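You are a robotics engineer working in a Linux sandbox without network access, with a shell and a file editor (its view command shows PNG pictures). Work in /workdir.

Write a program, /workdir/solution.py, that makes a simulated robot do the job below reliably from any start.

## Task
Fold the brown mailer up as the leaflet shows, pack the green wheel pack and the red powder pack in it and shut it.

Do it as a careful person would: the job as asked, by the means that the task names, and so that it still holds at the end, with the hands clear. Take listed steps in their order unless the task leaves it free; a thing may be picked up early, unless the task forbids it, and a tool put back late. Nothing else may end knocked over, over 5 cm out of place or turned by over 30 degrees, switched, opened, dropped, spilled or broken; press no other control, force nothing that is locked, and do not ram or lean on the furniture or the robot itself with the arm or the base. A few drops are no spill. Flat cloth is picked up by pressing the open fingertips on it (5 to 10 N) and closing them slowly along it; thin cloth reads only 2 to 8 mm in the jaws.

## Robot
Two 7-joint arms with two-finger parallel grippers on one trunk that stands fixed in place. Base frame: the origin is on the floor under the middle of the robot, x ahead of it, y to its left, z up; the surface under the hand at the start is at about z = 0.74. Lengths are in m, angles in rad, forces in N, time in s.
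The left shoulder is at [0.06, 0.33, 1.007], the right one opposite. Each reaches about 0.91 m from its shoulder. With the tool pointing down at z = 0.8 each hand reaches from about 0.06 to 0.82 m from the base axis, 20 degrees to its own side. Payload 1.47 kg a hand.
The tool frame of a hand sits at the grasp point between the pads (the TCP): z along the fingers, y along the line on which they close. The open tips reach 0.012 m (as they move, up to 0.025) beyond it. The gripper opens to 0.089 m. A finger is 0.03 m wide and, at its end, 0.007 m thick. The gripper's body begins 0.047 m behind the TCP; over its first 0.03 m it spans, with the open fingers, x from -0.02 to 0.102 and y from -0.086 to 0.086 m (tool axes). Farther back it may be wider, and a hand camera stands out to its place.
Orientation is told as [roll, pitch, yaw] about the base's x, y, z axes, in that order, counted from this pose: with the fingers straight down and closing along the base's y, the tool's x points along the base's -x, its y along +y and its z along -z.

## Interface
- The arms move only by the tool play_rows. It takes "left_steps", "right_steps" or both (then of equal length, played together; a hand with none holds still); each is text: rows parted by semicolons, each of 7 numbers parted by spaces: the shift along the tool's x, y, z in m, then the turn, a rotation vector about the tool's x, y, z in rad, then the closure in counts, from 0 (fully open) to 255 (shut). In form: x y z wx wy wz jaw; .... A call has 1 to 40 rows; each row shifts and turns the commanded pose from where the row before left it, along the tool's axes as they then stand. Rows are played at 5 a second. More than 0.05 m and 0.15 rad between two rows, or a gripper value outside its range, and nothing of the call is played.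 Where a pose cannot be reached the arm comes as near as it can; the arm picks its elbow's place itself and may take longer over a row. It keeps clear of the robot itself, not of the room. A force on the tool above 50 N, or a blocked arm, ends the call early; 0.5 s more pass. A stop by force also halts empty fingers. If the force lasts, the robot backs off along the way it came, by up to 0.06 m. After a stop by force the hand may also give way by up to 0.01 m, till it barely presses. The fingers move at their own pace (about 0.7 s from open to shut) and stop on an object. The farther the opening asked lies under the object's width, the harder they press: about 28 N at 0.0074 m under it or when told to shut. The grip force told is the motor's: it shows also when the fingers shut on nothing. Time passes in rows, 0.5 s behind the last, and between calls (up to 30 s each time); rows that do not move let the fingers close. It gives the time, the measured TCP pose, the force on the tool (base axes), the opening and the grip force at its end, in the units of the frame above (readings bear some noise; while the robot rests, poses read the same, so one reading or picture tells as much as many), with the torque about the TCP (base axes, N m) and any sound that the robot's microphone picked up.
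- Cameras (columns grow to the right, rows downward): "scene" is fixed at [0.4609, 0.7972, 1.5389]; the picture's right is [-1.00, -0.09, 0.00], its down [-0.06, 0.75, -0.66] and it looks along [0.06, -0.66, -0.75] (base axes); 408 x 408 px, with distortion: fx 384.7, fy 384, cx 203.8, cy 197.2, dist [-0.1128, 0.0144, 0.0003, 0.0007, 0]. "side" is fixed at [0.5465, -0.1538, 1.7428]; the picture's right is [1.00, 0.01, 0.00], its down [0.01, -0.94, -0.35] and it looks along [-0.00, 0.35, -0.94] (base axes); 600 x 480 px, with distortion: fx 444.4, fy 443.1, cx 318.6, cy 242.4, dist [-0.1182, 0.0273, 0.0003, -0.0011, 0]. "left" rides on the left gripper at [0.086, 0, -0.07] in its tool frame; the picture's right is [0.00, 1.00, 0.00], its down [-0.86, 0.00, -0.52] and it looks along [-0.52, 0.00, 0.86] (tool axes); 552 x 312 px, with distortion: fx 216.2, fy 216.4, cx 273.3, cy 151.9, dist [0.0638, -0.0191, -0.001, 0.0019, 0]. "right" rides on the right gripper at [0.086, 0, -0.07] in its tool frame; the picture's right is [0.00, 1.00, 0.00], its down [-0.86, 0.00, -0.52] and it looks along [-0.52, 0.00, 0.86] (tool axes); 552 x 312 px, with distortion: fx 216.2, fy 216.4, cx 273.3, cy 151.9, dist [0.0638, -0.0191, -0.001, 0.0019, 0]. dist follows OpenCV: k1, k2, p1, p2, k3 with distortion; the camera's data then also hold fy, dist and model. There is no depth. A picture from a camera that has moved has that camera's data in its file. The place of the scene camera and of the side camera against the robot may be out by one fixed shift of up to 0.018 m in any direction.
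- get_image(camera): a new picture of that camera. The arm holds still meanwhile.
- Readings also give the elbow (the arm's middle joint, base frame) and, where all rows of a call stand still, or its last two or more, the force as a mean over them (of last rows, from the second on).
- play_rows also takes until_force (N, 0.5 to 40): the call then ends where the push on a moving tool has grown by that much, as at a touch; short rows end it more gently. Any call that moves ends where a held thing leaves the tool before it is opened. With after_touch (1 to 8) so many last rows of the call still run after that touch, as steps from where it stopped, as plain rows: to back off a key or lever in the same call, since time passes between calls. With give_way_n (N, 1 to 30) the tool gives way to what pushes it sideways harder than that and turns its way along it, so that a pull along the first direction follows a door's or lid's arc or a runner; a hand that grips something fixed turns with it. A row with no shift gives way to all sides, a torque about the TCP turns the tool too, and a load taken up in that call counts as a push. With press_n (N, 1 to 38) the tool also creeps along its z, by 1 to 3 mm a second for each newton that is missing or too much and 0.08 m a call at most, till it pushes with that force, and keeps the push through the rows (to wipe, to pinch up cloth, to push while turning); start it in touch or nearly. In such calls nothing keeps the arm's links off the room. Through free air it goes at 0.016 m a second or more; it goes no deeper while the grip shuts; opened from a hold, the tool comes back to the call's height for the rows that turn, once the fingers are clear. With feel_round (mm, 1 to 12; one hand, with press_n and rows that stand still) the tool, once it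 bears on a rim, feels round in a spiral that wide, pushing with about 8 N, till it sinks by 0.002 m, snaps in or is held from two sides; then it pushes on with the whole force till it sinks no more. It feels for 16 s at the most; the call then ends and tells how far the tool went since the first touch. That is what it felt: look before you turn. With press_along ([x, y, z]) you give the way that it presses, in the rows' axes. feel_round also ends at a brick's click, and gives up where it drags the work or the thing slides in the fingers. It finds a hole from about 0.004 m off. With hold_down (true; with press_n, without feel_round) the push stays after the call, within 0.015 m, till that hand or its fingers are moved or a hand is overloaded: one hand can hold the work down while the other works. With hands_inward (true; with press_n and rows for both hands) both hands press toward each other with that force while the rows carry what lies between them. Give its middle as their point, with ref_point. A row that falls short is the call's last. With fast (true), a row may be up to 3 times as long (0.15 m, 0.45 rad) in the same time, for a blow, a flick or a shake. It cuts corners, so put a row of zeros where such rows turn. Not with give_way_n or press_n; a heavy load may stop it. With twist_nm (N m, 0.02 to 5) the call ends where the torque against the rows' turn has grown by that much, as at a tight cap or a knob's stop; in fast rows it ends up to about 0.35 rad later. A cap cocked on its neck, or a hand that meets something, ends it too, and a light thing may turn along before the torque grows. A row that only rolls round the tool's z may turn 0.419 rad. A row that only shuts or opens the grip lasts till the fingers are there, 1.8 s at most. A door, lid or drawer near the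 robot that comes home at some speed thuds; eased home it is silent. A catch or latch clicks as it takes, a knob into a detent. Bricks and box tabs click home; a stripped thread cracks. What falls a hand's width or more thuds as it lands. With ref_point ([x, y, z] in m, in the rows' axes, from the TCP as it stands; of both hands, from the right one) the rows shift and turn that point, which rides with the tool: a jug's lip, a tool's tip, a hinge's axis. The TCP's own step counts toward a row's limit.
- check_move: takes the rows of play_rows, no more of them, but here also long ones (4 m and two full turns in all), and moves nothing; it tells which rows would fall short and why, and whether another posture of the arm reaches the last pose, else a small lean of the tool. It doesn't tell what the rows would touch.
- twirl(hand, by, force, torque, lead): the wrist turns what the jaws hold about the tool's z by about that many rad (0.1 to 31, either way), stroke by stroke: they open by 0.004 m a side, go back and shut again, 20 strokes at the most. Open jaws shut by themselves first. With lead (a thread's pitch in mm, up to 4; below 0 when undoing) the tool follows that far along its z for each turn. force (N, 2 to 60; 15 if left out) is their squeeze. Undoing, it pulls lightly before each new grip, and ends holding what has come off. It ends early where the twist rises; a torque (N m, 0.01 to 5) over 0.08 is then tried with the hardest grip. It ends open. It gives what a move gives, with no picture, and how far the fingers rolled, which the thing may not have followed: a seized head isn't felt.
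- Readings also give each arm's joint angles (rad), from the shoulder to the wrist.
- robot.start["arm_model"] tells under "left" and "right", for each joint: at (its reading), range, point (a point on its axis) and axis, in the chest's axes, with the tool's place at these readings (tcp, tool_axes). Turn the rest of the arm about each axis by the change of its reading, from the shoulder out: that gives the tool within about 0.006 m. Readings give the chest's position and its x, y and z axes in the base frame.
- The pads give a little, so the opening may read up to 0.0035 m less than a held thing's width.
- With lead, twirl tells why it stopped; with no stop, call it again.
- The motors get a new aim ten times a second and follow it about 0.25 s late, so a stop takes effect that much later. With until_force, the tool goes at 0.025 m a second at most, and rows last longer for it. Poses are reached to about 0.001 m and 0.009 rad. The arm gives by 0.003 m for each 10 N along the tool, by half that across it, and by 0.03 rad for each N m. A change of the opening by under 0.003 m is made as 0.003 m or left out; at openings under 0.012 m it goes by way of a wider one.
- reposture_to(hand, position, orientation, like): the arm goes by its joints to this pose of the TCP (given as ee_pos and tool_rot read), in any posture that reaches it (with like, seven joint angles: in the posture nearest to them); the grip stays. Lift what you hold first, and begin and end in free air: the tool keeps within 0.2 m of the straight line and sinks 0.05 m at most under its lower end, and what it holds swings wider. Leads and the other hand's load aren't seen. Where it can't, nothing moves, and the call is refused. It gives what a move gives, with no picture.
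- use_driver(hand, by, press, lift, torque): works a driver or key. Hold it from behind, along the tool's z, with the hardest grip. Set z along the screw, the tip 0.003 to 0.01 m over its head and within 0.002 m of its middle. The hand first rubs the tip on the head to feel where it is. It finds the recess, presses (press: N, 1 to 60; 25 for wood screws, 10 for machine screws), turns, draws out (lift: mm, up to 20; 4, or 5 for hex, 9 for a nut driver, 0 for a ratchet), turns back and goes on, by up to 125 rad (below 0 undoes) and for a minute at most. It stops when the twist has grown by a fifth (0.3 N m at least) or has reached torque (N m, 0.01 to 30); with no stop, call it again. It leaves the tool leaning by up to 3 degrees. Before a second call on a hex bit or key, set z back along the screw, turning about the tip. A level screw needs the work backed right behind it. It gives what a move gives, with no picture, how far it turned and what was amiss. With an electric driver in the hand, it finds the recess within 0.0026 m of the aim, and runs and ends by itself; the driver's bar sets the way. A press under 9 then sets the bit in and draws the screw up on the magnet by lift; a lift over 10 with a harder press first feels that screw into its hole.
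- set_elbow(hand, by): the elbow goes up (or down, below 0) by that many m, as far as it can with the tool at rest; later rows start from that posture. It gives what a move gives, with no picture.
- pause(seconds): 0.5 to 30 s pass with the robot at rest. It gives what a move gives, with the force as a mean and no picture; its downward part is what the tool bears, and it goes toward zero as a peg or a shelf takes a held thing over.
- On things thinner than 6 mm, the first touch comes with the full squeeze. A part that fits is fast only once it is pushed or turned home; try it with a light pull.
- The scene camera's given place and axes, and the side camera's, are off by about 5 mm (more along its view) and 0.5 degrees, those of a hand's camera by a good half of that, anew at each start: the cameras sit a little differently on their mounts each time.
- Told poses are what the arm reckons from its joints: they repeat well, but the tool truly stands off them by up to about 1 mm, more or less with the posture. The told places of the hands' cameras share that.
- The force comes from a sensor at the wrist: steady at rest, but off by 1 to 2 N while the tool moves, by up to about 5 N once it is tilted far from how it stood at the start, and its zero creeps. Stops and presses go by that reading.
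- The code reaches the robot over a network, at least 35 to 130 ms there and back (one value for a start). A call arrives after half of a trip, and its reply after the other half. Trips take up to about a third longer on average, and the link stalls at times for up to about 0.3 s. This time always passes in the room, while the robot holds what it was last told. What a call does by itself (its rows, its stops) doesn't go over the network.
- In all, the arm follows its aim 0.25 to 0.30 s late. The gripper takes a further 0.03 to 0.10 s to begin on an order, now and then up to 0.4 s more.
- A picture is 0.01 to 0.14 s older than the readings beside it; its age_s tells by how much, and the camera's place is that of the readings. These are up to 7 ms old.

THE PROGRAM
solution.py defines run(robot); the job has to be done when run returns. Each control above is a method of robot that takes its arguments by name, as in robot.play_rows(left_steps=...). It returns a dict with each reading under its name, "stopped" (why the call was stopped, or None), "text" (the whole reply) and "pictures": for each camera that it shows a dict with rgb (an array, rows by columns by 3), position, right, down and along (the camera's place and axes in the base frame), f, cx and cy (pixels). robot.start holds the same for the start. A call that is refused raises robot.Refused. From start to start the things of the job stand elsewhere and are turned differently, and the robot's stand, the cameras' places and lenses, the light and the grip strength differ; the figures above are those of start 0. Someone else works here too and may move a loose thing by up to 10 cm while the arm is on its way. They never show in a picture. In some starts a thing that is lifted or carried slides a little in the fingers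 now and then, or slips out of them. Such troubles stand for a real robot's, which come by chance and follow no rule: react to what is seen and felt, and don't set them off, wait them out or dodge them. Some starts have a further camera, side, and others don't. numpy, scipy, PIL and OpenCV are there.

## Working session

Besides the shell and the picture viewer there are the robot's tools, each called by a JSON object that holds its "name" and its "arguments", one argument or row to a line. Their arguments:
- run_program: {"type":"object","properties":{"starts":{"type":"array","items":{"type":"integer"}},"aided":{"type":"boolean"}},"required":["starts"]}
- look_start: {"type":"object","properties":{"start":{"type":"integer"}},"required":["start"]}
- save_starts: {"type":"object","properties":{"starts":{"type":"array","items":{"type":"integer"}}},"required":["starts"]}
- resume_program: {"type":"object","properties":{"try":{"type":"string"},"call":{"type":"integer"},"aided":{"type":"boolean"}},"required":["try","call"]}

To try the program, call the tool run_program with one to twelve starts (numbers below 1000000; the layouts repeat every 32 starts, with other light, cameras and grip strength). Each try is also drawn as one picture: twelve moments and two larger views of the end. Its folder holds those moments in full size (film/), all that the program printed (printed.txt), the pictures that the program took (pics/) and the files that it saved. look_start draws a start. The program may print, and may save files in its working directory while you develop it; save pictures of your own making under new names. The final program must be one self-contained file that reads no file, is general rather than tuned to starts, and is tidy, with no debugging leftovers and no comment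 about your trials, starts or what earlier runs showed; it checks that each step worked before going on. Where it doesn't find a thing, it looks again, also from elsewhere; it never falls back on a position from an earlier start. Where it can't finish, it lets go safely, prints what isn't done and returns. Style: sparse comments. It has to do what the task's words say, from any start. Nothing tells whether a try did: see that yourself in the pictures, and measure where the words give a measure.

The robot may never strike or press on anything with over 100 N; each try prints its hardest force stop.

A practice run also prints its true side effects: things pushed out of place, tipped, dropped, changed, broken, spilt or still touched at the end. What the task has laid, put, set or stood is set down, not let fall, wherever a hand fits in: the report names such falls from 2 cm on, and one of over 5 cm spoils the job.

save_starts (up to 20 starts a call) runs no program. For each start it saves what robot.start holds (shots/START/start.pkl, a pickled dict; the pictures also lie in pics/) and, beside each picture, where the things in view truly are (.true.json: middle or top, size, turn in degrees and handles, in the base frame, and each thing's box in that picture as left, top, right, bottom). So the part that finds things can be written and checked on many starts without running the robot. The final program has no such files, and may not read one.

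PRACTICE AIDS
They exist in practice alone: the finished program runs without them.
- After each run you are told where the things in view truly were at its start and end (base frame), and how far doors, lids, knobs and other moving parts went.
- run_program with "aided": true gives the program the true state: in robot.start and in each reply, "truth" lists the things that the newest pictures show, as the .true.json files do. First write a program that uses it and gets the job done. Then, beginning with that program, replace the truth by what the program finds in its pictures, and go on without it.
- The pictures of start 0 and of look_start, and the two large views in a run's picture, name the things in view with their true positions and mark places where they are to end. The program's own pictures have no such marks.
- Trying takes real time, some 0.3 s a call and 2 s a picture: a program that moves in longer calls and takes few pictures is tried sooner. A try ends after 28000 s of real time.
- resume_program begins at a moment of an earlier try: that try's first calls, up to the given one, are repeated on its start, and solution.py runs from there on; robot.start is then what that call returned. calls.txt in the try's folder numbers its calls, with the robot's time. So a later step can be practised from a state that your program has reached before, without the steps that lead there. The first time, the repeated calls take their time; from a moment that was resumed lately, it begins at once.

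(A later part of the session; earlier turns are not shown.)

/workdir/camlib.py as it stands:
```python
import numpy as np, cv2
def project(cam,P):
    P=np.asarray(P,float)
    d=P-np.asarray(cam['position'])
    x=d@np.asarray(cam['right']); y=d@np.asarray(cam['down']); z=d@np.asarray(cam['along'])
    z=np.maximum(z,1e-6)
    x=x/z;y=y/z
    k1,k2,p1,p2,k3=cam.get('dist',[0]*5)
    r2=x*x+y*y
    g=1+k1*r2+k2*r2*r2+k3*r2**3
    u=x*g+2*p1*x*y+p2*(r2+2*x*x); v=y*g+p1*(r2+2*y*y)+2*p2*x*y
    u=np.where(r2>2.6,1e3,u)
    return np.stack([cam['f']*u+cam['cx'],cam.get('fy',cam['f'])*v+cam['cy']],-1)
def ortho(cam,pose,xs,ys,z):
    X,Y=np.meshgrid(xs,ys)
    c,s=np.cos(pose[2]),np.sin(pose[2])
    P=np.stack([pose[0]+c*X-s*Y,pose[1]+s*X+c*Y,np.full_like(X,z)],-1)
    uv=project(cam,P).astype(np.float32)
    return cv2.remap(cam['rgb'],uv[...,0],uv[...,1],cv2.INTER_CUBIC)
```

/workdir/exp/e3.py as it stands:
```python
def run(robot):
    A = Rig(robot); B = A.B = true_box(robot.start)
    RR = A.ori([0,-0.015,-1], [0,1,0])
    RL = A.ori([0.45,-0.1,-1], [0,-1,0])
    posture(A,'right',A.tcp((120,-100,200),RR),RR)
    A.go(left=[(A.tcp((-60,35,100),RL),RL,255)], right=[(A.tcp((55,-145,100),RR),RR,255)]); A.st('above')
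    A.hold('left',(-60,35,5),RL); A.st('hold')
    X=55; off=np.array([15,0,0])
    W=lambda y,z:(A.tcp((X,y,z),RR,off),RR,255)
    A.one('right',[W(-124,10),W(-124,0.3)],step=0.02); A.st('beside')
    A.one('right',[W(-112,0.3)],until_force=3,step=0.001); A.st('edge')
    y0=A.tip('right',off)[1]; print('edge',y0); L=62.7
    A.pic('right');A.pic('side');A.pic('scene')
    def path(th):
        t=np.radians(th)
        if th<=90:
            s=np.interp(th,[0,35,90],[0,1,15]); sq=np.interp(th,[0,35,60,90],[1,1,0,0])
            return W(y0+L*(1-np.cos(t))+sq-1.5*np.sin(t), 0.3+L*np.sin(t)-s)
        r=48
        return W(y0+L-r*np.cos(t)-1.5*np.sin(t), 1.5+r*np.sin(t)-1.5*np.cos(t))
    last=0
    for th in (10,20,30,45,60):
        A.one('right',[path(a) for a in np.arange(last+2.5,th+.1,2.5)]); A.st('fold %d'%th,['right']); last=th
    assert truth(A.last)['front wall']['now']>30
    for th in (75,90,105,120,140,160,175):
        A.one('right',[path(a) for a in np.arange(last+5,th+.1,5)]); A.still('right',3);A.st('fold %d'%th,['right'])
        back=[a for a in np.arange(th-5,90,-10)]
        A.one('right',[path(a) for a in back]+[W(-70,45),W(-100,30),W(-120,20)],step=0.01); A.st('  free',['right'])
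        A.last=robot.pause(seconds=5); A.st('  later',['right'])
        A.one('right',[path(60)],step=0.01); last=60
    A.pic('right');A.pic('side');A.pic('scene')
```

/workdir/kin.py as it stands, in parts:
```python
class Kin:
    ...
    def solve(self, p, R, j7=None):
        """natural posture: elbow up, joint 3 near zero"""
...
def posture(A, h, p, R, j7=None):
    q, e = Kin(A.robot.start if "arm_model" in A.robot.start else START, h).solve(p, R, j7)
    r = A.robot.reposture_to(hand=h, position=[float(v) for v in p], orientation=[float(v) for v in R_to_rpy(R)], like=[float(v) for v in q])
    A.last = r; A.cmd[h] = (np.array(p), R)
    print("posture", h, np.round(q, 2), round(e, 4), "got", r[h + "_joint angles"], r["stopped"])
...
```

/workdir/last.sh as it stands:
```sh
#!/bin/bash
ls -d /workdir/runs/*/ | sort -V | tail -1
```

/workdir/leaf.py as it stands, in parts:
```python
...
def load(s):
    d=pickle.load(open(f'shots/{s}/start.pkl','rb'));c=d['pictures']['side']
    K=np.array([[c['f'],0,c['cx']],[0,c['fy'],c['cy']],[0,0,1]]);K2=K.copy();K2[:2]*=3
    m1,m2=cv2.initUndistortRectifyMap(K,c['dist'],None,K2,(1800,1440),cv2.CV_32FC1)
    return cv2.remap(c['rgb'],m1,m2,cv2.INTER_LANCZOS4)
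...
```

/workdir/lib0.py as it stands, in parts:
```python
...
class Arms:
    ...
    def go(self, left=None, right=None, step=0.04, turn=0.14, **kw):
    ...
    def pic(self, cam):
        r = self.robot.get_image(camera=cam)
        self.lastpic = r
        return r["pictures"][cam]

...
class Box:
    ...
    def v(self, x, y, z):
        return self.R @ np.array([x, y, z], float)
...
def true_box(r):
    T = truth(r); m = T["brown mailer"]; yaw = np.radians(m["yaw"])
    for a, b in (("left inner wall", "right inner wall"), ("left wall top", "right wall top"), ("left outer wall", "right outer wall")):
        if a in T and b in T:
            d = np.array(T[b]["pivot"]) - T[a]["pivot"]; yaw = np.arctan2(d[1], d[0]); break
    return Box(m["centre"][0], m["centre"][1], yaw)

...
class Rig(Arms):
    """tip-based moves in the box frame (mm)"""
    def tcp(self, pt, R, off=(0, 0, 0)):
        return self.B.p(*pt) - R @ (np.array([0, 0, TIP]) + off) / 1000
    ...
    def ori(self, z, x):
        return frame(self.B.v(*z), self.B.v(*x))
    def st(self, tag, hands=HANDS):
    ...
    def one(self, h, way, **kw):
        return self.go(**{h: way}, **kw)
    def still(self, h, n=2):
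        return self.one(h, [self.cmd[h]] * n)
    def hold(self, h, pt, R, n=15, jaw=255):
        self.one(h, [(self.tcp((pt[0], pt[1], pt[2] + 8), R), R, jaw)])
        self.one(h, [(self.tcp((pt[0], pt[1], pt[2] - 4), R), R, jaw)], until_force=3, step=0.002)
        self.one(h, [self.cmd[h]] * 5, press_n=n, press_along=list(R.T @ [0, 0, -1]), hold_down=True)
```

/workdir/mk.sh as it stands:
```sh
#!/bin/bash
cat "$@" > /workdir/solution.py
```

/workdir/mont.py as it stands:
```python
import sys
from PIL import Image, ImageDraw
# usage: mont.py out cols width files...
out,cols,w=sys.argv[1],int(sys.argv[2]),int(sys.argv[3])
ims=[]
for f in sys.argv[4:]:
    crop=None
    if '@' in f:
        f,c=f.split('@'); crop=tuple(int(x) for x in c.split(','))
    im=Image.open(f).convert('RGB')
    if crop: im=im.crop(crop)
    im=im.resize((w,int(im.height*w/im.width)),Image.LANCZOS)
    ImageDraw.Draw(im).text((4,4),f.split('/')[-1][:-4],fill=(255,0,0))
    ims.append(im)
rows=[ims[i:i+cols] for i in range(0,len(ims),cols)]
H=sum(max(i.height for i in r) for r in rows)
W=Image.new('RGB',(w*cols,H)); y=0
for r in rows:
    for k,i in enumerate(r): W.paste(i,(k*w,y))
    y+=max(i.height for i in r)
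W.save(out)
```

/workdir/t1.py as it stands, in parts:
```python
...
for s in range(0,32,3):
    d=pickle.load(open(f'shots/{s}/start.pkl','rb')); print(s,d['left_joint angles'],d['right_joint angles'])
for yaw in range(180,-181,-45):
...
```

```bash
cd /workdir; python3 - <<'E'
s=open('/workdir/exp/e3.py').read()
s=s.replace("""    A.one('right',[W(-112,0.3)],until_force=3,step=0.001); A.st('edge')
""","""    A.one('right',[W(-119,0.3)]+[W(-119,0.3)]*8,press_n=4,press_along=list(RR.T@B.v(0,1,0))); A.st('edge')
""")
s=s.replace("""    for th in (10,20,30,45,60):
""","""    for th in (10,20,30):
        A.one('right',[path(a) for a in np.arange(last+2.5,th+.1,2.5)],press_n=4,press_along=list(RR.T@B.v(0,1,0))); A.st('fold %d'%th,['right']); last=th
    for th in (45,60):
""").replace("[1,1,0,0]","[0,0,0,0]")
open('/workdir/exp/e3.py','w').write(s)
E
./mk.sh lib0.py kin.py exp/e3.py
```

```text
(no output)
```

{"name": "run_program", "arguments": {
  "starts": [16],
  "aided": true
}}

```text
start 16: the program crashed; ended at 22 s after 15 calls; force stops 0; side effects: ml box is still touched; picture: runs/009_start16/film.png
truly, at the start (base frame, m): brown mailer middle [0.496, 0.01, 0.741], turned -77.0 degrees; green wheel pack middle [0.481, 0.347, 0.75], turned 61.0 degrees; brown mailer inside top [0.499, 0.011, 0.743], turned -77.0 degrees; red powder pack middle [0.504, -0.293, 0.749], turned -54.0 degrees; brown mailer left inner wall middle [0.454, 0.189, 0.741], turned to 0.0 degrees (shut 90.0, open 0.0); brown mailer left wall top middle [0.462, 0.156, 0.741], turned to 0.0 degrees (shut 90.0, open 0.0); brown mailer left outer wall middle [0.47, 0.122, 0.741], turned to -0.0 degrees (shut 90.0, open 0.0); brown mailer left back ear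 middle [0.554, 0.13, 0.741], turned to 0.0 degrees (shut 90.0, open 0.0); brown mailer left front ear middle [0.39, 0.092, 0.741], turned to -0.0 degrees (shut 90.0, open 0.0); brown mailer left lid wing middle [0.639, 0.141, 0.741], turned to 0.0 degrees (shut 90.0, open 0.0); brown mailer back wall middle [0.579, 0.029, 0.741], turned to -0.0 degrees (shut 90.0, open 0.0); brown mailer front wall middle [0.413, -0.01, 0.741], turned to 0.0 degrees (shut 90.0, open 0.0); brown mailer right front ear middle [0.437, -0.11, 0.741], turned to -0.0 degrees (shut 90.0, open 0.0); brown mailer right inner wall middle [0.537, -0.17, 0.741], turned to 0.0 degrees (shut 90.0, open 0.0); brown mailer right wall top middle [0.529, -0.136, 0.741], turned to 0.0 degrees (shut 90.0, open 0.0); brown mailer right outer wall middle [0.522, -0.102, 0.741], turned to -0.0 degrees (shut 90.0, open 0.0)
truly, at the end (base frame, m): brown mailer middle [0.501, 0.008, 0.742], turned -75.0 degrees; green wheel pack middle [0.481, 0.347, 0.75], turned 61.0 degrees; brown mailer inside top [0.505, 0.009, 0.743], turned -75.0 degrees; red powder pack middle [0.504, -0.293, 0.749], turned -54.0 degrees; brown mailer left back ear middle [0.555, 0.13, 0.742], turned to 0.1 degrees (shut 90.0, open 0.0); brown mailer left outer wall middle [0.471, 0.119, 0.742], turned to 0.2 degrees (shut 90.0, open 0.0); brown mailer front wall middle [0.419, -0.014, 0.742], turned to 0.8 degrees (shut 90.0, open 0.0); brown mailer back wall middle [0.584, 0.03, 0.741], turned to 0.0 degrees (shut 90.0, open 0.0); brown mailer right front ear middle [0.447, -0.114, 0.742], turned to 0.0 degrees (shut 90.0, open 0.0); brown mailer left wall top middle [0.462, 0.153, 0.742], turned to -0.0 degrees (shut 90.0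, open 0.0); brown mailer left inner wall middle [0.453, 0.186, 0.742], turned to -0.0 degrees (shut 90.0, open 0.0); brown mailer left front ear middle [0.393, 0.086, 0.742], turned to -0.0 degrees (shut 90.0, open 0.0); brown mailer left lid wing middle [0.64, 0.144, 0.742], turned to 0.0 degrees (shut 90.0, open 0.0); brown mailer right outer wall middle [0.531, -0.103, 0.742], turned to -0.0 degrees (shut 90.0, open 0.0); brown mailer lid middle [0.665, 0.052, 0.742], turned to 0.1 degrees (shut 90.0, open 0.0); brown mailer right wall top middle [0.54, -0.137, 0.742], turned to -0.0 degrees (shut 90.0, open 0.0)
truly, parts that move: brown mailer left inner wall turns from 90 (shut) to 0 (open) degrees: 0 at the start, 0 to 0 on the way, -0 at the end; brown mailer left wall top turns from 90 (shut) to 0 (open) degrees: 0 at the start, 0 to 0 on the way, -0 at the end; brown mailer left outer wall turns from 90 (shut) to 0 (open) degrees: -0 at the start, -0 to 0.2 on the way, 0.2 at the end; brown mailer left back ear turns from 90 (shut) to 0 (open) degrees: 0 at the start, 0 to 0.1 on the way, 0.1 at the end; brown mailer left front ear turns from 90 (shut) to 0 (open) degrees: -0 at the start, -0 to -0 on the way, -0 at the end; brown mailer left lid wing turns from 90 (shut) to 0 (open) degrees: 0 at the start, 0 to 0 on the way, 0 at the end; brown mailer back wall turns from 90 (shut) to 0 (open) degrees: -0 at the start, -0 to 0.1 on the way, 0 at the end; brown mailer front wall turns from 90 (shut) to 0 (open) degrees: 0 at the start, -0.1 to 0.8 on the way, 0.8 at the end
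Traceback (most recent call last):
  File "solution.py", line 220, in run
    assert truth(A.last)['front wall']['now']>30
           ^^^^^^^^^^^^^^^^^^^^^^^^^^^^^^^^^^^^^
AssertionError
```

```bash
cd /workdir; cut -c1-170 $(./last.sh)log.txt
```

```text
posture right [ 0.5  -0.16 -0.    2.22  0.    1.1   0.27] 0.0 got [0.567, -0.157, -0.065, 2.217, -0.009, 1.098, 0.284] None
above      t=6 l[-59.8  34.2 100.1] F[ 0.3 -0.2  0. ] r[  55.3 -145.2   99.9] F[-0.  -0.1 -0.1] | M[0.496, 0.01, 0.741] y-77.0 t0 
hold       t=10 l[-59.1  36.1   4.5] F[-2.8 -5.  14.9] r[  55.2 -145.6  100. ] F[0. 0. 0.] | M[0.497, 0.009, 0.742] y-77.0 t0 
beside     t=12 l[-59.1  36.2   4.5] F[-2.6 -4.8 14.8] r[  55.7 -139.6    0.8] F[-0.  -0.2 -0.2] | M[0.497, 0.009, 0.742] y-77.0 t0 
edge       t=14 l[-58.9  37.3   4.4] F[-2.4 -3.6 15.5] r[  55.  -128.1    0.5] F[ 0.7 -2.1  0. ] | M[0.499, 0.009, 0.742] y-76.0 t0 
edge -113.14877356925595
fold 10    t=16 r[  54.4 -122.9   12.5] F[-0.3  0.2  0.6] | M[0.501, 0.008, 0.742] y-75.0 t0 F=1
fold 20    t=17 r[  55.5 -120.9   20.3] F[ 0.1 -0.1  0. ] | M[0.501, 0.008, 0.742] y-75.0 t0 F=1
fold 30    t=19 r[  54.9 -114.4   30.9] F[-0.  -0.2  0.2] | M[0.501, 0.008, 0.742] y-75.0 t0 F=1
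fold 45    t=21 r[  55.2 -110.4   41.2] F[-0.  -0.2  0.1] | M[0.501, 0.008, 0.742] y-75.0 t0 F=1
fold 60    t=22 r[ 54.8 -98.3  46.7] F[-0.1 -0.3 -0.1] | M[0.501, 0.008, 0.742] y-75.0 t0 F=1
```

```bash
cd /workdir; python3 - <<'E'
s=open('/workdir/lib0.py').read()
s=s.replace('''    def hold(self, h, pt, R, n=15, jaw=255):
        self.one(h, [(self.tcp((pt[0], pt[1], pt[2] + 8), R), R, jaw)])
        self.one(h, [(self.tcp((pt[0], pt[1], pt[2] - 4), R), R, jaw)], until_force=3, step=0.002)
''','''    def hold(self, h, pt, R, n=15, jaw=255):
        off = (0, 0, -12 if jaw == 0 else 0)
        self.one(h, [(self.tcp((pt[0], pt[1], pt[2] + 8), R, off), R, jaw)])
        self.one(h, [(self.tcp((pt[0], pt[1], pt[2] - 6), R, off), R, jaw)], until_force=3, step=0.002)
''')
open('/workdir/lib0.py','w').write(s)
s=open('/workdir/exp/e3.py').read()
s=s.replace("RL = A.ori([0.45,-0.1,-1], [0,-1,0])","RL = A.ori([0,-0.3,-1], [0,1,0])")
s=s.replace("    A.go(left=[(A.tcp((-60,35,100),RL),RL,255)]","    posture(A,'left',A.tcp((-100,150,200),RL),RL)\n    A.go(left=[(A.tcp((10,140,100),RL),RL,0)]")
s=s.replace("A.hold('left',(-60,35,5),RL)","A.hold('left',(10,140,8),RL,25,0)").replace("X=55","X=25").replace("press_n=4","press_n=3")
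open('/workdir/exp/e3.py','w').write(s)
E
./mk.sh lib0.py kin.py exp/e3.py
```

```text
(no output)
```

{"name": "run_program", "arguments": {
  "starts": [16],
  "aided": true
}}

```text
start 16: the program ran to its end; ended at 131 s after 54 calls; force stops 0; side effects: ml box lid is still touched; picture: runs/010_start16/film.png
truly, at the start (base frame, m): brown mailer middle [0.496, 0.01, 0.741], turned -77.0 degrees; green wheel pack middle [0.481, 0.347, 0.75], turned 61.0 degrees; brown mailer inside top [0.499, 0.011, 0.743], turned -77.0 degrees; red powder pack middle [0.504, -0.293, 0.749], turned -54.0 degrees; brown mailer left inner wall middle [0.454, 0.189, 0.741], turned to 0.0 degrees (shut 90.0, open 0.0); brown mailer left wall top middle [0.462, 0.156, 0.741], turned to 0.0 degrees (shut 90.0, open 0.0); brown mailer left outer wall middle [0.47, 0.122, 0.741], turned to -0.0 degrees (shut 90.0, open 0.0); brown mailer left back ear middle [0.554, 0.13, 0.741], turned to 0.0 degrees (shut 90.0, open 0.0); brown mailer left front ear middle [0.39, 0.092, 0.741], turned to -0.0 degrees (shut 90.0, open 0.0); brown mailer left lid wing middle [0.639, 0.141, 0.741], turned to 0.0 degrees (shut 90.0, open 0.0); brown mailer back wall middle [0.579, 0.029, 0.741], turned to -0.0 degrees (shut 90.0, open 0.0); brown mailer front wall middle [0.413, -0.01, 0.741], turned to 0.0 degrees (shut 90.0, open 0.0); brown mailer right front ear middle [0.437, -0.11, 0.741], turned to -0.0 degrees (shut 90.0, open 0.0); brown mailer right inner wall middle [0.537, -0.17, 0.741], turned to 0.0 degrees (shut 90.0, open 0.0); brown mailer right wall top middle [0.529, -0.136, 0.741], turned to 0.0 degrees (shut 90.0, open 0.0); brown mailer right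 outer wall middle [0.522, -0.102, 0.741], turned to -0.0 degrees (shut 90.0, open 0.0)
truly, at the end (base frame, m): brown mailer middle [0.505, 0.009, 0.742], turned -77.0 degrees; green wheel pack middle [0.481, 0.347, 0.75], turned 61.0 degrees; brown mailer inside top [0.509, 0.01, 0.743], turned -77.0 degrees; red powder pack middle [0.504, -0.293, 0.749], turned -54.0 degrees; brown mailer lid middle [0.67, 0.047, 0.741], turned to 0.1 degrees (shut 90.0, open 0.0); brown mailer back wall middle [0.588, 0.028, 0.741], turned to -0.1 degrees (shut 90.0, open 0.0); brown mailer front wall middle [0.425, -0.009, 0.755], turned to 26.2 degrees (shut 90.0, open 0.0); brown mailer right lid wing middle [0.691, -0.045, 0.742], turned to 0.2 degrees (shut 90.0, open 0.0); brown mailer right front ear middle [0.449, -0.11, 0.755], turned to -0.0 degrees (shut 90.0, open 0.0); brown mailer tuck flap middle [0.748, 0.065, 0.741], turned to 0.1 degrees (shut 90.0, open 0.0); brown mailer left lid wing middle [0.649, 0.14, 0.742], turned to 0.2 degrees (shut 90.0, open 0.0); brown mailer right back ear middle [0.61, -0.073, 0.742], turned to 0.1 degrees (shut 90.0, open 0.0); brown mailer left back ear middle [0.563, 0.129, 0.742], turned to 0.1 degrees (shut 90.0, open 0.0); brown mailer left front ear middle [0.403, 0.092, 0.755], turned to -0.0 degrees (shut 90.0, open 0.0); brown mailer right outer wall middle [0.531, -0.103, 0.742], turned to 0.0 degrees (shut 90.0, open 0.0); brown mailer right wall top middle [0.538, -0.137, 0.742], turned to -0.0 degrees (shut 90.0, open 0.0)
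truly, parts that move: brown mailer left inner wall turns from 90 (shut) to 0 (open) degrees: 0 at the start, 0 to 0 on the way, 0 at the end; brown mailer left wall top turns from 90 (shut) to 0 (open) degrees: 0 at the start, 0 to 0 on the way, 0 at the end; brown mailer left outer wall turns from 90 (shut) to 0 (open) degrees: -0 at the start, -0 to -0 on the way, 0 at the end; brown mailer left back ear turns from 90 (shut) to 0 (open) degrees: 0 at the start, 0 to 0.1 on the way, 0.1 at the end; brown mailer left front ear turns from 90 (shut) to 0 (open) degrees: -0 at the start, -0 to -0 on the way, -0 at the end; brown mailer left lid wing turns from 90 (shut) to 0 (open) degrees: 0 at the start, 0 to 0.2 on the way, 0.2 at the end; brown mailer back wall turns from 90 (shut) to 0 (open) degrees: -0 at the start, -0.1 to 9.2 on the way, -0.1 at the end; brown mailer front wall turns from 90 (shut) to 0 (open) degrees: 0 at the start, 0 to 69.5 on the way, 26.2 at the end
```

```bash
cd /workdir; cut -c1-170 $(./last.sh)log.txt
```

```text
posture right [ 0.5  -0.16 -0.    2.22  0.    1.1   0.27] 0.0 got [0.567, -0.157, -0.065, 2.217, -0.009, 1.098, 0.284] None
posture left [ 0.26  0.73 -0.    0.98  0.14  1.69  0.49] 0.0 got [0.264, 0.735, -0.003, 0.972, 0.138, 1.695, 0.487] None
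above      t=10 l[ 10.3 139.9  99.7] F[0.  0.1 0.3] r[  55.  -145.8   99.3] F[-0.1 -0.3  0.1] | M[0.496, 0.01, 0.741] y-77.0 t0 
hold       t=14 l[ 12.8 139.7  -4.9] F[-5.6 -8.2 24.8] r[  55.1 -145.9  100. ] F[ 0.1 -0.1  0.2] | M[0.498, 0.008, 0.742] y-77.0 t0 
beside     t=16 l[ 12.9 139.8  -5. ] F[-4.9 -7.9 24.6] r[  24.5 -139.6    0.5] F[-0.3 -0.1  0.2] | M[0.498, 0.008, 0.742] y-77.0 t0 
edge       t=19 l[ 13.1 140.4  -5.1] F[-4.  -6.1 23.7] r[  26.  -129.5    0.2] F[-0.  -2.8  0.5] | M[0.499, 0.008, 0.742] y-77.0 t0 
edge -114.50195140789174
fold 10    t=20 r[  25.5 -129.    10.3] F[ 1.1 -3.5 -0.2] | M[0.499, 0.008, 0.746] y-77.0 t3 B=1 LID=2
fold 20    t=22 r[  25.4 -128.5   21.1] F[ 2.  -4.4 -0.3] | M[0.5, 0.008, 0.75] y-77.0 t6 B=3 LID=3
fold 30    t=23 r[  25.1 -127.    31.3] F[ 1.7 -4.3  0.1] | M[0.5, 0.008, 0.754] y-77.0 t8 F=1 B=4 LID=5
fold 45    t=25 r[  24.5 -119.3   39.2] F[  2.2 -16.    2.6] ERR6.9 | M[0.505, 0.01, 0.751] y-77.0 t9 F=10 B=9
fold 60    t=27 r[  24.4 -101.1   49.4] F[ 2.5 -9.2  5.9] ERR2.6 | M[0.505, 0.01, 0.741] y-77.0 t0 F=49
fold 75    t=29 r[ 23.9 -81.2  60.1] F[ 4.1 -8.9 17.5] ERR10.6 | M[0.505, 0.01, 0.741] y-77.0 t0 F=70
  free     t=31 r[  23.6 -132.3   21. ] F[-0.1 -0.2 -0.1] ERR1.8 | M[0.505, 0.01, 0.742] y-77.0 t0 F=28
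  later    t=37 r[  23.5 -132.3   21. ] F[ 0.1 -0.  -0.1] ERR1.8 | M[0.505, 0.01, 0.742] y-77.0 t0 F=28
fold 90    t=41 r[ 24.2 -67.5  49.4] F[-0.1 -0.1 -0.1] | M[0.505, 0.01, 0.742] y-77.0 t0 F=28
  free     t=44 r[  25.1 -134.6   20.5] F[-0.2  0.   0.3] | M[0.505, 0.01, 0.742] y-77.0 t0 F=26
  later    t=49 r[  25.1 -134.4   20.5] F[-0.2 -0.1  0.1] | M[0.505, 0.01, 0.742] y-77.0 t0 F=26
fold 105   t=54 r[ 24.6 -56.   48.2] F[-0.1  0.   0.1] | M[0.505, 0.01, 0.742] y-77.0 t0 F=26
  free     t=57 r[  24.5 -134.4   19.5] F[-0.  -0.1  0. ] | M[0.505, 0.01, 0.742] y-77.0 t0 F=26
  later    t=63 r[  24.5 -134.    19.8] F[-0.  -0.1  0. ] | M[0.505, 0.01, 0.742] y-77.0 t0 F=26
fold 120   t=68 r[ 24.8 -44.5  43.8] F[-0.1 -0.2  0. ] | M[0.505, 0.01, 0.742] y-77.0 t0 F=26
  free     t=72 r[  25.3 -134.    20.3] F[-0.  -0.2  0. ] | M[0.505, 0.01, 0.742] y-77.0 t0 F=26
  later    t=78 r[  25.2 -133.9   20.3] F[-0.1 -0.1 -0.2] | M[0.505, 0.009, 0.742] y-77.0 t0 F=26
fold 140   t=86 r[ 24.4 -31.   33.5] F[-0.  -0.1  0. ] | M[0.505, 0.009, 0.742] y-77.0 t0 F=26
  free     t=89 r[  24.7 -135.1   19.8] F[ 0.1 -0.1 -0.1] | M[0.505, 0.009, 0.742] y-77.0 t0 F=26
  later    t=95 r[  24.9 -134.7   19.9] F[ 0.1 -0.1 -0.2] | M[0.505, 0.009, 0.742] y-77.0 t0 F=26
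fold 160   t=102 r[ 25.3 -22.7  19.4] F[-0.1  0.   0.2] | M[0.505, 0.009, 0.742] y-77.0 t0 F=26
  free     t=106 r[  24.4 -135.2   20.1] F[0.3 0.2 0. ] | M[0.505, 0.009, 0.742] y-77.0 t0 F=26
  later    t=112 r[  24.4 -134.8   20.2] F[0.1 0.2 0.1] | M[0.505, 0.009, 0.742] y-77.0 t0 F=26
fold 175   t=119 r[ 24.9 -19.1   7.4] F[ 0.1 -0.1  0.1] | M[0.505, 0.009, 0.742] y-77.0 t0 F=26
  free     t=124 r[  24.4 -134.7   20. ] F[ 0.2 -0.1 -0.1] | M[0.505, 0.009, 0.742] y-77.0 t0 F=26
  later    t=129 r[  24.4 -134.4   20.3] F[ 0.2 -0.  -0.2] | M[0.505, 0.009, 0.742] y-77.0 t0 F=26
```

```bash
cd /workdir; cat > exp/e5.py <<'E'
def run(robot):
    A = Rig(robot); B = A.B = true_box(robot.start)
    h='right'; X=35; off=np.array([15,0,0])
    def W(y,z,el=45):
        R=A.ori([0,np.cos(np.radians(el)),-np.sin(np.radians(el))],[0,1,1]); return (A.tcp((X,y,z),R,off),R,255)
    def path(th,r=48):
        t=np.radians(th)
        return W(-54-r*np.cos(t)-1.5*np.sin(t), 1.5+r*np.sin(t)-1.5*np.cos(t), np.clip(th-45,45,90))
    A.one(h,[W(-140,60,90),W(-140,40),W(-120,24),W(-100,24)],step=0.02); A.st('under',[h])
    for th in (50,60,70,80,90,100,110,120,135,150,165,175):
        A.one(h,[path(a) for a in np.arange(40,th+.1,5)]); A.still(h,3);A.st('fold %d'%th,[h])
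        A.one(h,[path(a) for a in np.arange(th-5,39,-10)]+[W(-100,24)],step=0.01); A.st('  free',[h])
        if th in (90,135,175):
            A.last=robot.pause(seconds=20); A.st('  later',[h])
    A.pic('right');A.pic('side');A.pic('scene')
E
./mk.sh lib0.py kin.py exp/e5.py; grep -n '' runs/010_start16/calls.txt | sed -n 14,24p
```

```text
14:14 23.0 s play_rows
15:15 24.8 s play_rows
16:16 26.6 s play_rows
17:17 27.8 s play_rows
18:18 28.9 s play_rows
19:19 31.1 s play_rows
20:20 36.7 s pause
21:21 38.2 s play_rows
22:22 40.0 s play_rows
23:23 41.2 s play_rows
24:24 43.6 s play_rows
```

{"name": "resume_program", "arguments": {
  "try": "010_start16",
  "call": 21,
  "aided": true
}}

```text
start 16: the program ran to its end; ended at 193 s after 43 calls; force stops 0; side effects: ml box lid is still touched; picture: runs/011_start16/film.png
truly, at the start (base frame, m): brown mailer middle [0.496, 0.01, 0.741], turned -77.0 degrees; green wheel pack middle [0.481, 0.347, 0.75], turned 61.0 degrees; brown mailer inside top [0.499, 0.011, 0.743], turned -77.0 degrees; red powder pack middle [0.504, -0.293, 0.749], turned -54.0 degrees; brown mailer left inner wall middle [0.454, 0.189, 0.741], turned to 0.0 degrees (shut 90.0, open 0.0); brown mailer left wall top middle [0.462, 0.156, 0.741], turned to 0.0 degrees (shut 90.0, open 0.0); brown mailer left outer wall middle [0.47, 0.122, 0.741], turned to -0.0 degrees (shut 90.0, open 0.0); brown mailer left back ear middle [0.554, 0.13, 0.741], turned to 0.0 degrees (shut 90.0, open 0.0); brown mailer left front ear middle [0.39, 0.092, 0.741], turned to -0.0 degrees (shut 90.0, open 0.0); brown mailer left lid wing middle [0.639, 0.141, 0.741], turned to 0.0 degrees (shut 90.0, open 0.0); brown mailer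 back wall middle [0.579, 0.029, 0.741], turned to -0.0 degrees (shut 90.0, open 0.0); brown mailer front wall middle [0.413, -0.01, 0.741], turned to 0.0 degrees (shut 90.0, open 0.0); brown mailer right front ear middle [0.437, -0.11, 0.741], turned to -0.0 degrees (shut 90.0, open 0.0); brown mailer right inner wall middle [0.537, -0.17, 0.741], turned to 0.0 degrees (shut 90.0, open 0.0); brown mailer right wall top middle [0.529, -0.136, 0.741], turned to 0.0 degrees (shut 90.0, open 0.0); brown mailer right outer wall middle [0.522, -0.102, 0.741], turned to -0.0 degrees (shut 90.0, open 0.0)
truly, at the end (base frame, m): brown mailer middle [0.54, 0.016, 0.749], turned -75.0 degrees; green wheel pack middle [0.481, 0.347, 0.75], turned 61.0 degrees; brown mailer inside top [0.545, 0.018, 0.75], turned -75.0 degrees; red powder pack middle [0.504, -0.293, 0.749], turned -54.0 degrees; brown mailer back wall middle [0.623, 0.039, 0.742], turned to 8.0 degrees (shut 90.0, open 0.0); brown mailer lid middle [0.704, 0.06, 0.741], turned to 0.2 degrees (shut 90.0, open 0.0); brown mailer right back ear middle [0.648, -0.062, 0.742], turned to 0.3 degrees (shut 90.0, open 0.0); brown mailer front wall middle [0.474, -0.002, 0.784], turned to 51.2 degrees (shut 90.0, open 0.0); brown mailer right lid wing middle [0.728, -0.032, 0.742], turned to 0.5 degrees (shut 90.0, open 0.0); brown mailer left back ear middle [0.594, 0.138, 0.742], turned to 0.3 degrees (shut 90.0, open 0.0); brown mailer left lid wing middle [0.679, 0.152, 0.742], turned to 0.5 degrees (shut 90.0, open 0.0); brown mailer right front ear middle [0.501, -0.102, 0.783], turned to -0.0 degrees (shut 90.0, open 0.0); brown mailer tuck flap middle [0.781, 0.081, 0.742], turned to 0.7 degrees (shut 90.0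, open 0.0); brown mailer right outer wall middle [0.57, -0.095, 0.75], turned to 0.4 degrees (shut 90.0, open 0.0); brown mailer left front ear middle [0.447, 0.099, 0.783], turned to -0.0 degrees (shut 90.0, open 0.0); brown mailer left outer wall middle [0.511, 0.128, 0.75], turned to 0.4 degrees (shut 90.0, open 0.0)
truly, parts that move: brown mailer left inner wall turns from 90 (shut) to 0 (open) degrees: 0 at the start, 0 to 0 on the way, 0 at the end; brown mailer left wall top turns from 90 (shut) to 0 (open) degrees: 0 at the start, 0 to 0 on the way, 0 at the end; brown mailer left outer wall turns from 90 (shut) to 0 (open) degrees: -0 at the start, -0 to 0.5 on the way, 0.4 at the end; brown mailer left back ear turns from 90 (shut) to 0 (open) degrees: 0 at the start, 0 to 0.3 on the way, 0.3 at the end; brown mailer left front ear turns from 90 (shut) to 0 (open) degrees: -0 at the start, -0 to -0 on the way, -0 at the end; brown mailer left lid wing turns from 90 (shut) to 0 (open) degrees: 0 at the start, 0 to 0.5 on the way, 0.5 at the end; brown mailer back wall turns from 90 (shut) to 0 (open) degrees: -0 at the start, -0.1 to 27.9 on the way, 8 at the end; brown mailer front wall turns from 90 (shut) to 0 (open) degrees: 0 at the start, 0 to 92.5 on the way, 51.2 at the end
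```

```bash
cd /workdir; cut -c1-170 $(./last.sh)log.txt
```

```text
under      t=41 r[  35.  -111.1   14. ] F[-0.  -0.5 -2.1] | M[0.505, 0.01, 0.742] y-77.0 t0 F=31
fold 50    t=44 r[ 34.6 -97.   26.9] F[ 0.2 -0.3 -2.2] | M[0.505, 0.01, 0.749] y-77.0 t5 F=37 B=2 LID=2
  free     t=45 r[  34.8 -111.4   13.1] F[ 0.1 -0.2 -2.1] | M[0.505, 0.01, 0.742] y-77.0 t0 F=35
fold 60    t=48 r[ 34.6 -90.   31.7] F[ 0.  -0.7 -1.8] | M[0.505, 0.01, 0.752] y-77.0 t7 F=38 B=3 LID=4
  free     t=49 r[  34.2 -111.3   13.7] F[-0.  -0.1 -2. ] | M[0.505, 0.01, 0.742] y-77.0 t0 F=35
fold 70    t=52 r[ 34.3 -82.8  35.6] F[ 0.3 -0.9 -2. ] | M[0.506, 0.01, 0.757] y-77.0 t10 F=38 B=4 LID=6
  free     t=54 r[  34.4 -111.1   13.3] F[ 0.1 -0.2 -1.9] | M[0.505, 0.01, 0.742] y-77.0 t0 F=35
fold 80    t=58 r[ 34.4 -75.   37.5] F[-0.  -0.9 -2.5] | M[0.507, 0.01, 0.762] y-77.0 t13 F=38 B=6 LID=8
  free     t=59 r[  34.5 -111.2   12.9] F[-0.  -0.2 -1.9] | M[0.505, 0.01, 0.742] y-77.0 t0 F=35
fold 90    t=63 r[ 34.4 -67.1  39.1] F[-0.3 -2.3 -2.4] | M[0.508, 0.01, 0.767] y-77.0 t16 F=38 B=7 LID=10
  free     t=65 r[  34.4 -111.1   13.6] F[-0.2 -0.3 -2. ] | M[0.505, 0.009, 0.742] y-77.0 t0 F=35
  later    t=86 r[  34.5 -111.3   12.7] F[-0.1 -0.3 -2.1] | M[0.505, 0.009, 0.742] y-77.0 t0 F=35
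fold 100   t=90 r[ 34.8 -60.6  40. ] F[ 0.1 -2.9 -2.1] | M[0.509, 0.01, 0.772] y-77.0 t19 F=36 B=8 LID=12
  free     t=92 r[  34.3 -111.3   13.1] F[-0.1 -0.2 -1.9] | M[0.505, 0.009, 0.742] y-77.0 t0 F=35
fold 110   t=97 r[ 34.3 -56.3  40.3] F[ 0.2 -8.5  0.8] ERR3.8 | M[0.51, 0.01, 0.773] y-77.0 t23 F=42 B=13 LID=10
  free     t=100 r[  34.5 -111.    12.6] F[-0.  -0.2 -2.1] | M[0.505, 0.009, 0.742] y-77.0 t0 F=35
fold 120   t=105 r[ 33.9 -54.2  40.7] F[  2.5 -20.3   8.7] ERR8.3 | M[0.512, 0.011, 0.767] y-77.0 t28 F=48 B=28 ro=1
  free     t=108 r[  34.2 -111.7   12.6] F[ 0.2 -0.1 -2. ] ERR1.5 | M[0.507, 0.01, 0.751] y-77.0 t10 F=35 B=10
fold 135   t=114 r[ 33.2 -47.9  35.4] F[  3.  -23.9  10. ] ERR11.6 | M[0.523, 0.014, 0.762] y-77.0 t23 F=69 B=22 ro=2
  free     t=117 r[  34.8 -111.2   12.7] F[-0.2  0.  -2.2] | M[0.519, 0.013, 0.751] y-76.0 t10 F=36 B=10
  later    t=138 r[  34.9 -111.4   12.9] F[-0.2 -0.3 -2.3] | M[0.519, 0.013, 0.751] y-76.0 t10 F=36 B=10
fold 150   t=144 r[ 34.5 -42.5  22.9] F[  3.9 -23.2   5.9] ERR14.0 | M[0.531, 0.015, 0.753] y-76.0 t12 F=80 B=12 ro=2
  free     t=148 r[  34.7 -112.2   12.5] F[-0.1 -0.3 -2.2] ERR1.9 | M[0.53, 0.015, 0.751] y-76.0 t10 F=42 B=10
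fold 165   t=155 r[ 34.3 -38.9   9. ] F[  4.1 -22.9   3.4] ERR16.3 | M[0.535, 0.016, 0.745] y-75.0 t4 F=88 B=4 TUCK=1 ro=1
  free     t=160 r[  34.9 -112.1   12. ] F[ 0.1 -0.2 -2.2] ERR2.0 | M[0.536, 0.016, 0.751] y-75.0 t10 F=47 B=10 TUCK=1
fold 175   t=167 r[ 34.2 -33.4   5.5] F[  3.1 -20.7   9.5] ERR11.6 | M[0.54, 0.017, 0.741] y-75.0 t0 F=92 TUCK=1
  free     t=172 r[  35.1 -112.5   12.3] F[-0.2 -0.3 -1.9] ERR2.1 | M[0.541, 0.017, 0.749] y-75.0 t8 F=51 B=8 TUCK=1
  later    t=193 r[  35.  -112.3   12.4] F[-0.1 -0.1 -1.9] ERR1.9 | M[0.54, 0.016, 0.749] y-75.0 t8 F=51 B=8 TUCK=1
```

```bash
cd /workdir
cat > tab.py <<'E'
import pickle,numpy as np,cv2
from camlib import *
xs=np.arange(-0.65,0.75,0.004)[::-1];ys=np.arange(1.15,0.2,-0.004)
ims=[]
for s in range(32):
    d=pickle.load(open(f'shots/{s}/start.pkl','rb'))
    Y,X=np.meshgrid(xs,ys)
    uv=project(d['pictures']['side'],np.stack([X,Y,np.full_like(X,0.74)],-1)).astype(np.float32)
    o=cv2.remap(d['pictures']['side']['rgb'],uv[...,0],uv[...,1],cv2.INTER_LINEAR)
    for x in (0.3,0.4,0.5,0.8,0.9): 
        r=int((1.15-x)/0.004); o[r,::4]=(255,0,0) if x in(0.4,0.9) else (0,0,255)
    o[::4,int(0.75/0.004)]=(255,0,0)
    cv2.putText(o,str(s),(5,20),0,0.6,(255,0,0),2); ims.append(o)
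ims+= [ims[0]*0]*4
W=np.vstack([np.hstack(ims[i:i+6]) for i in range(0,36,6)])
cv2.imwrite('v/a.png',W[...,::-1])
E
python3 tab.py
```

```text
(no output)
```

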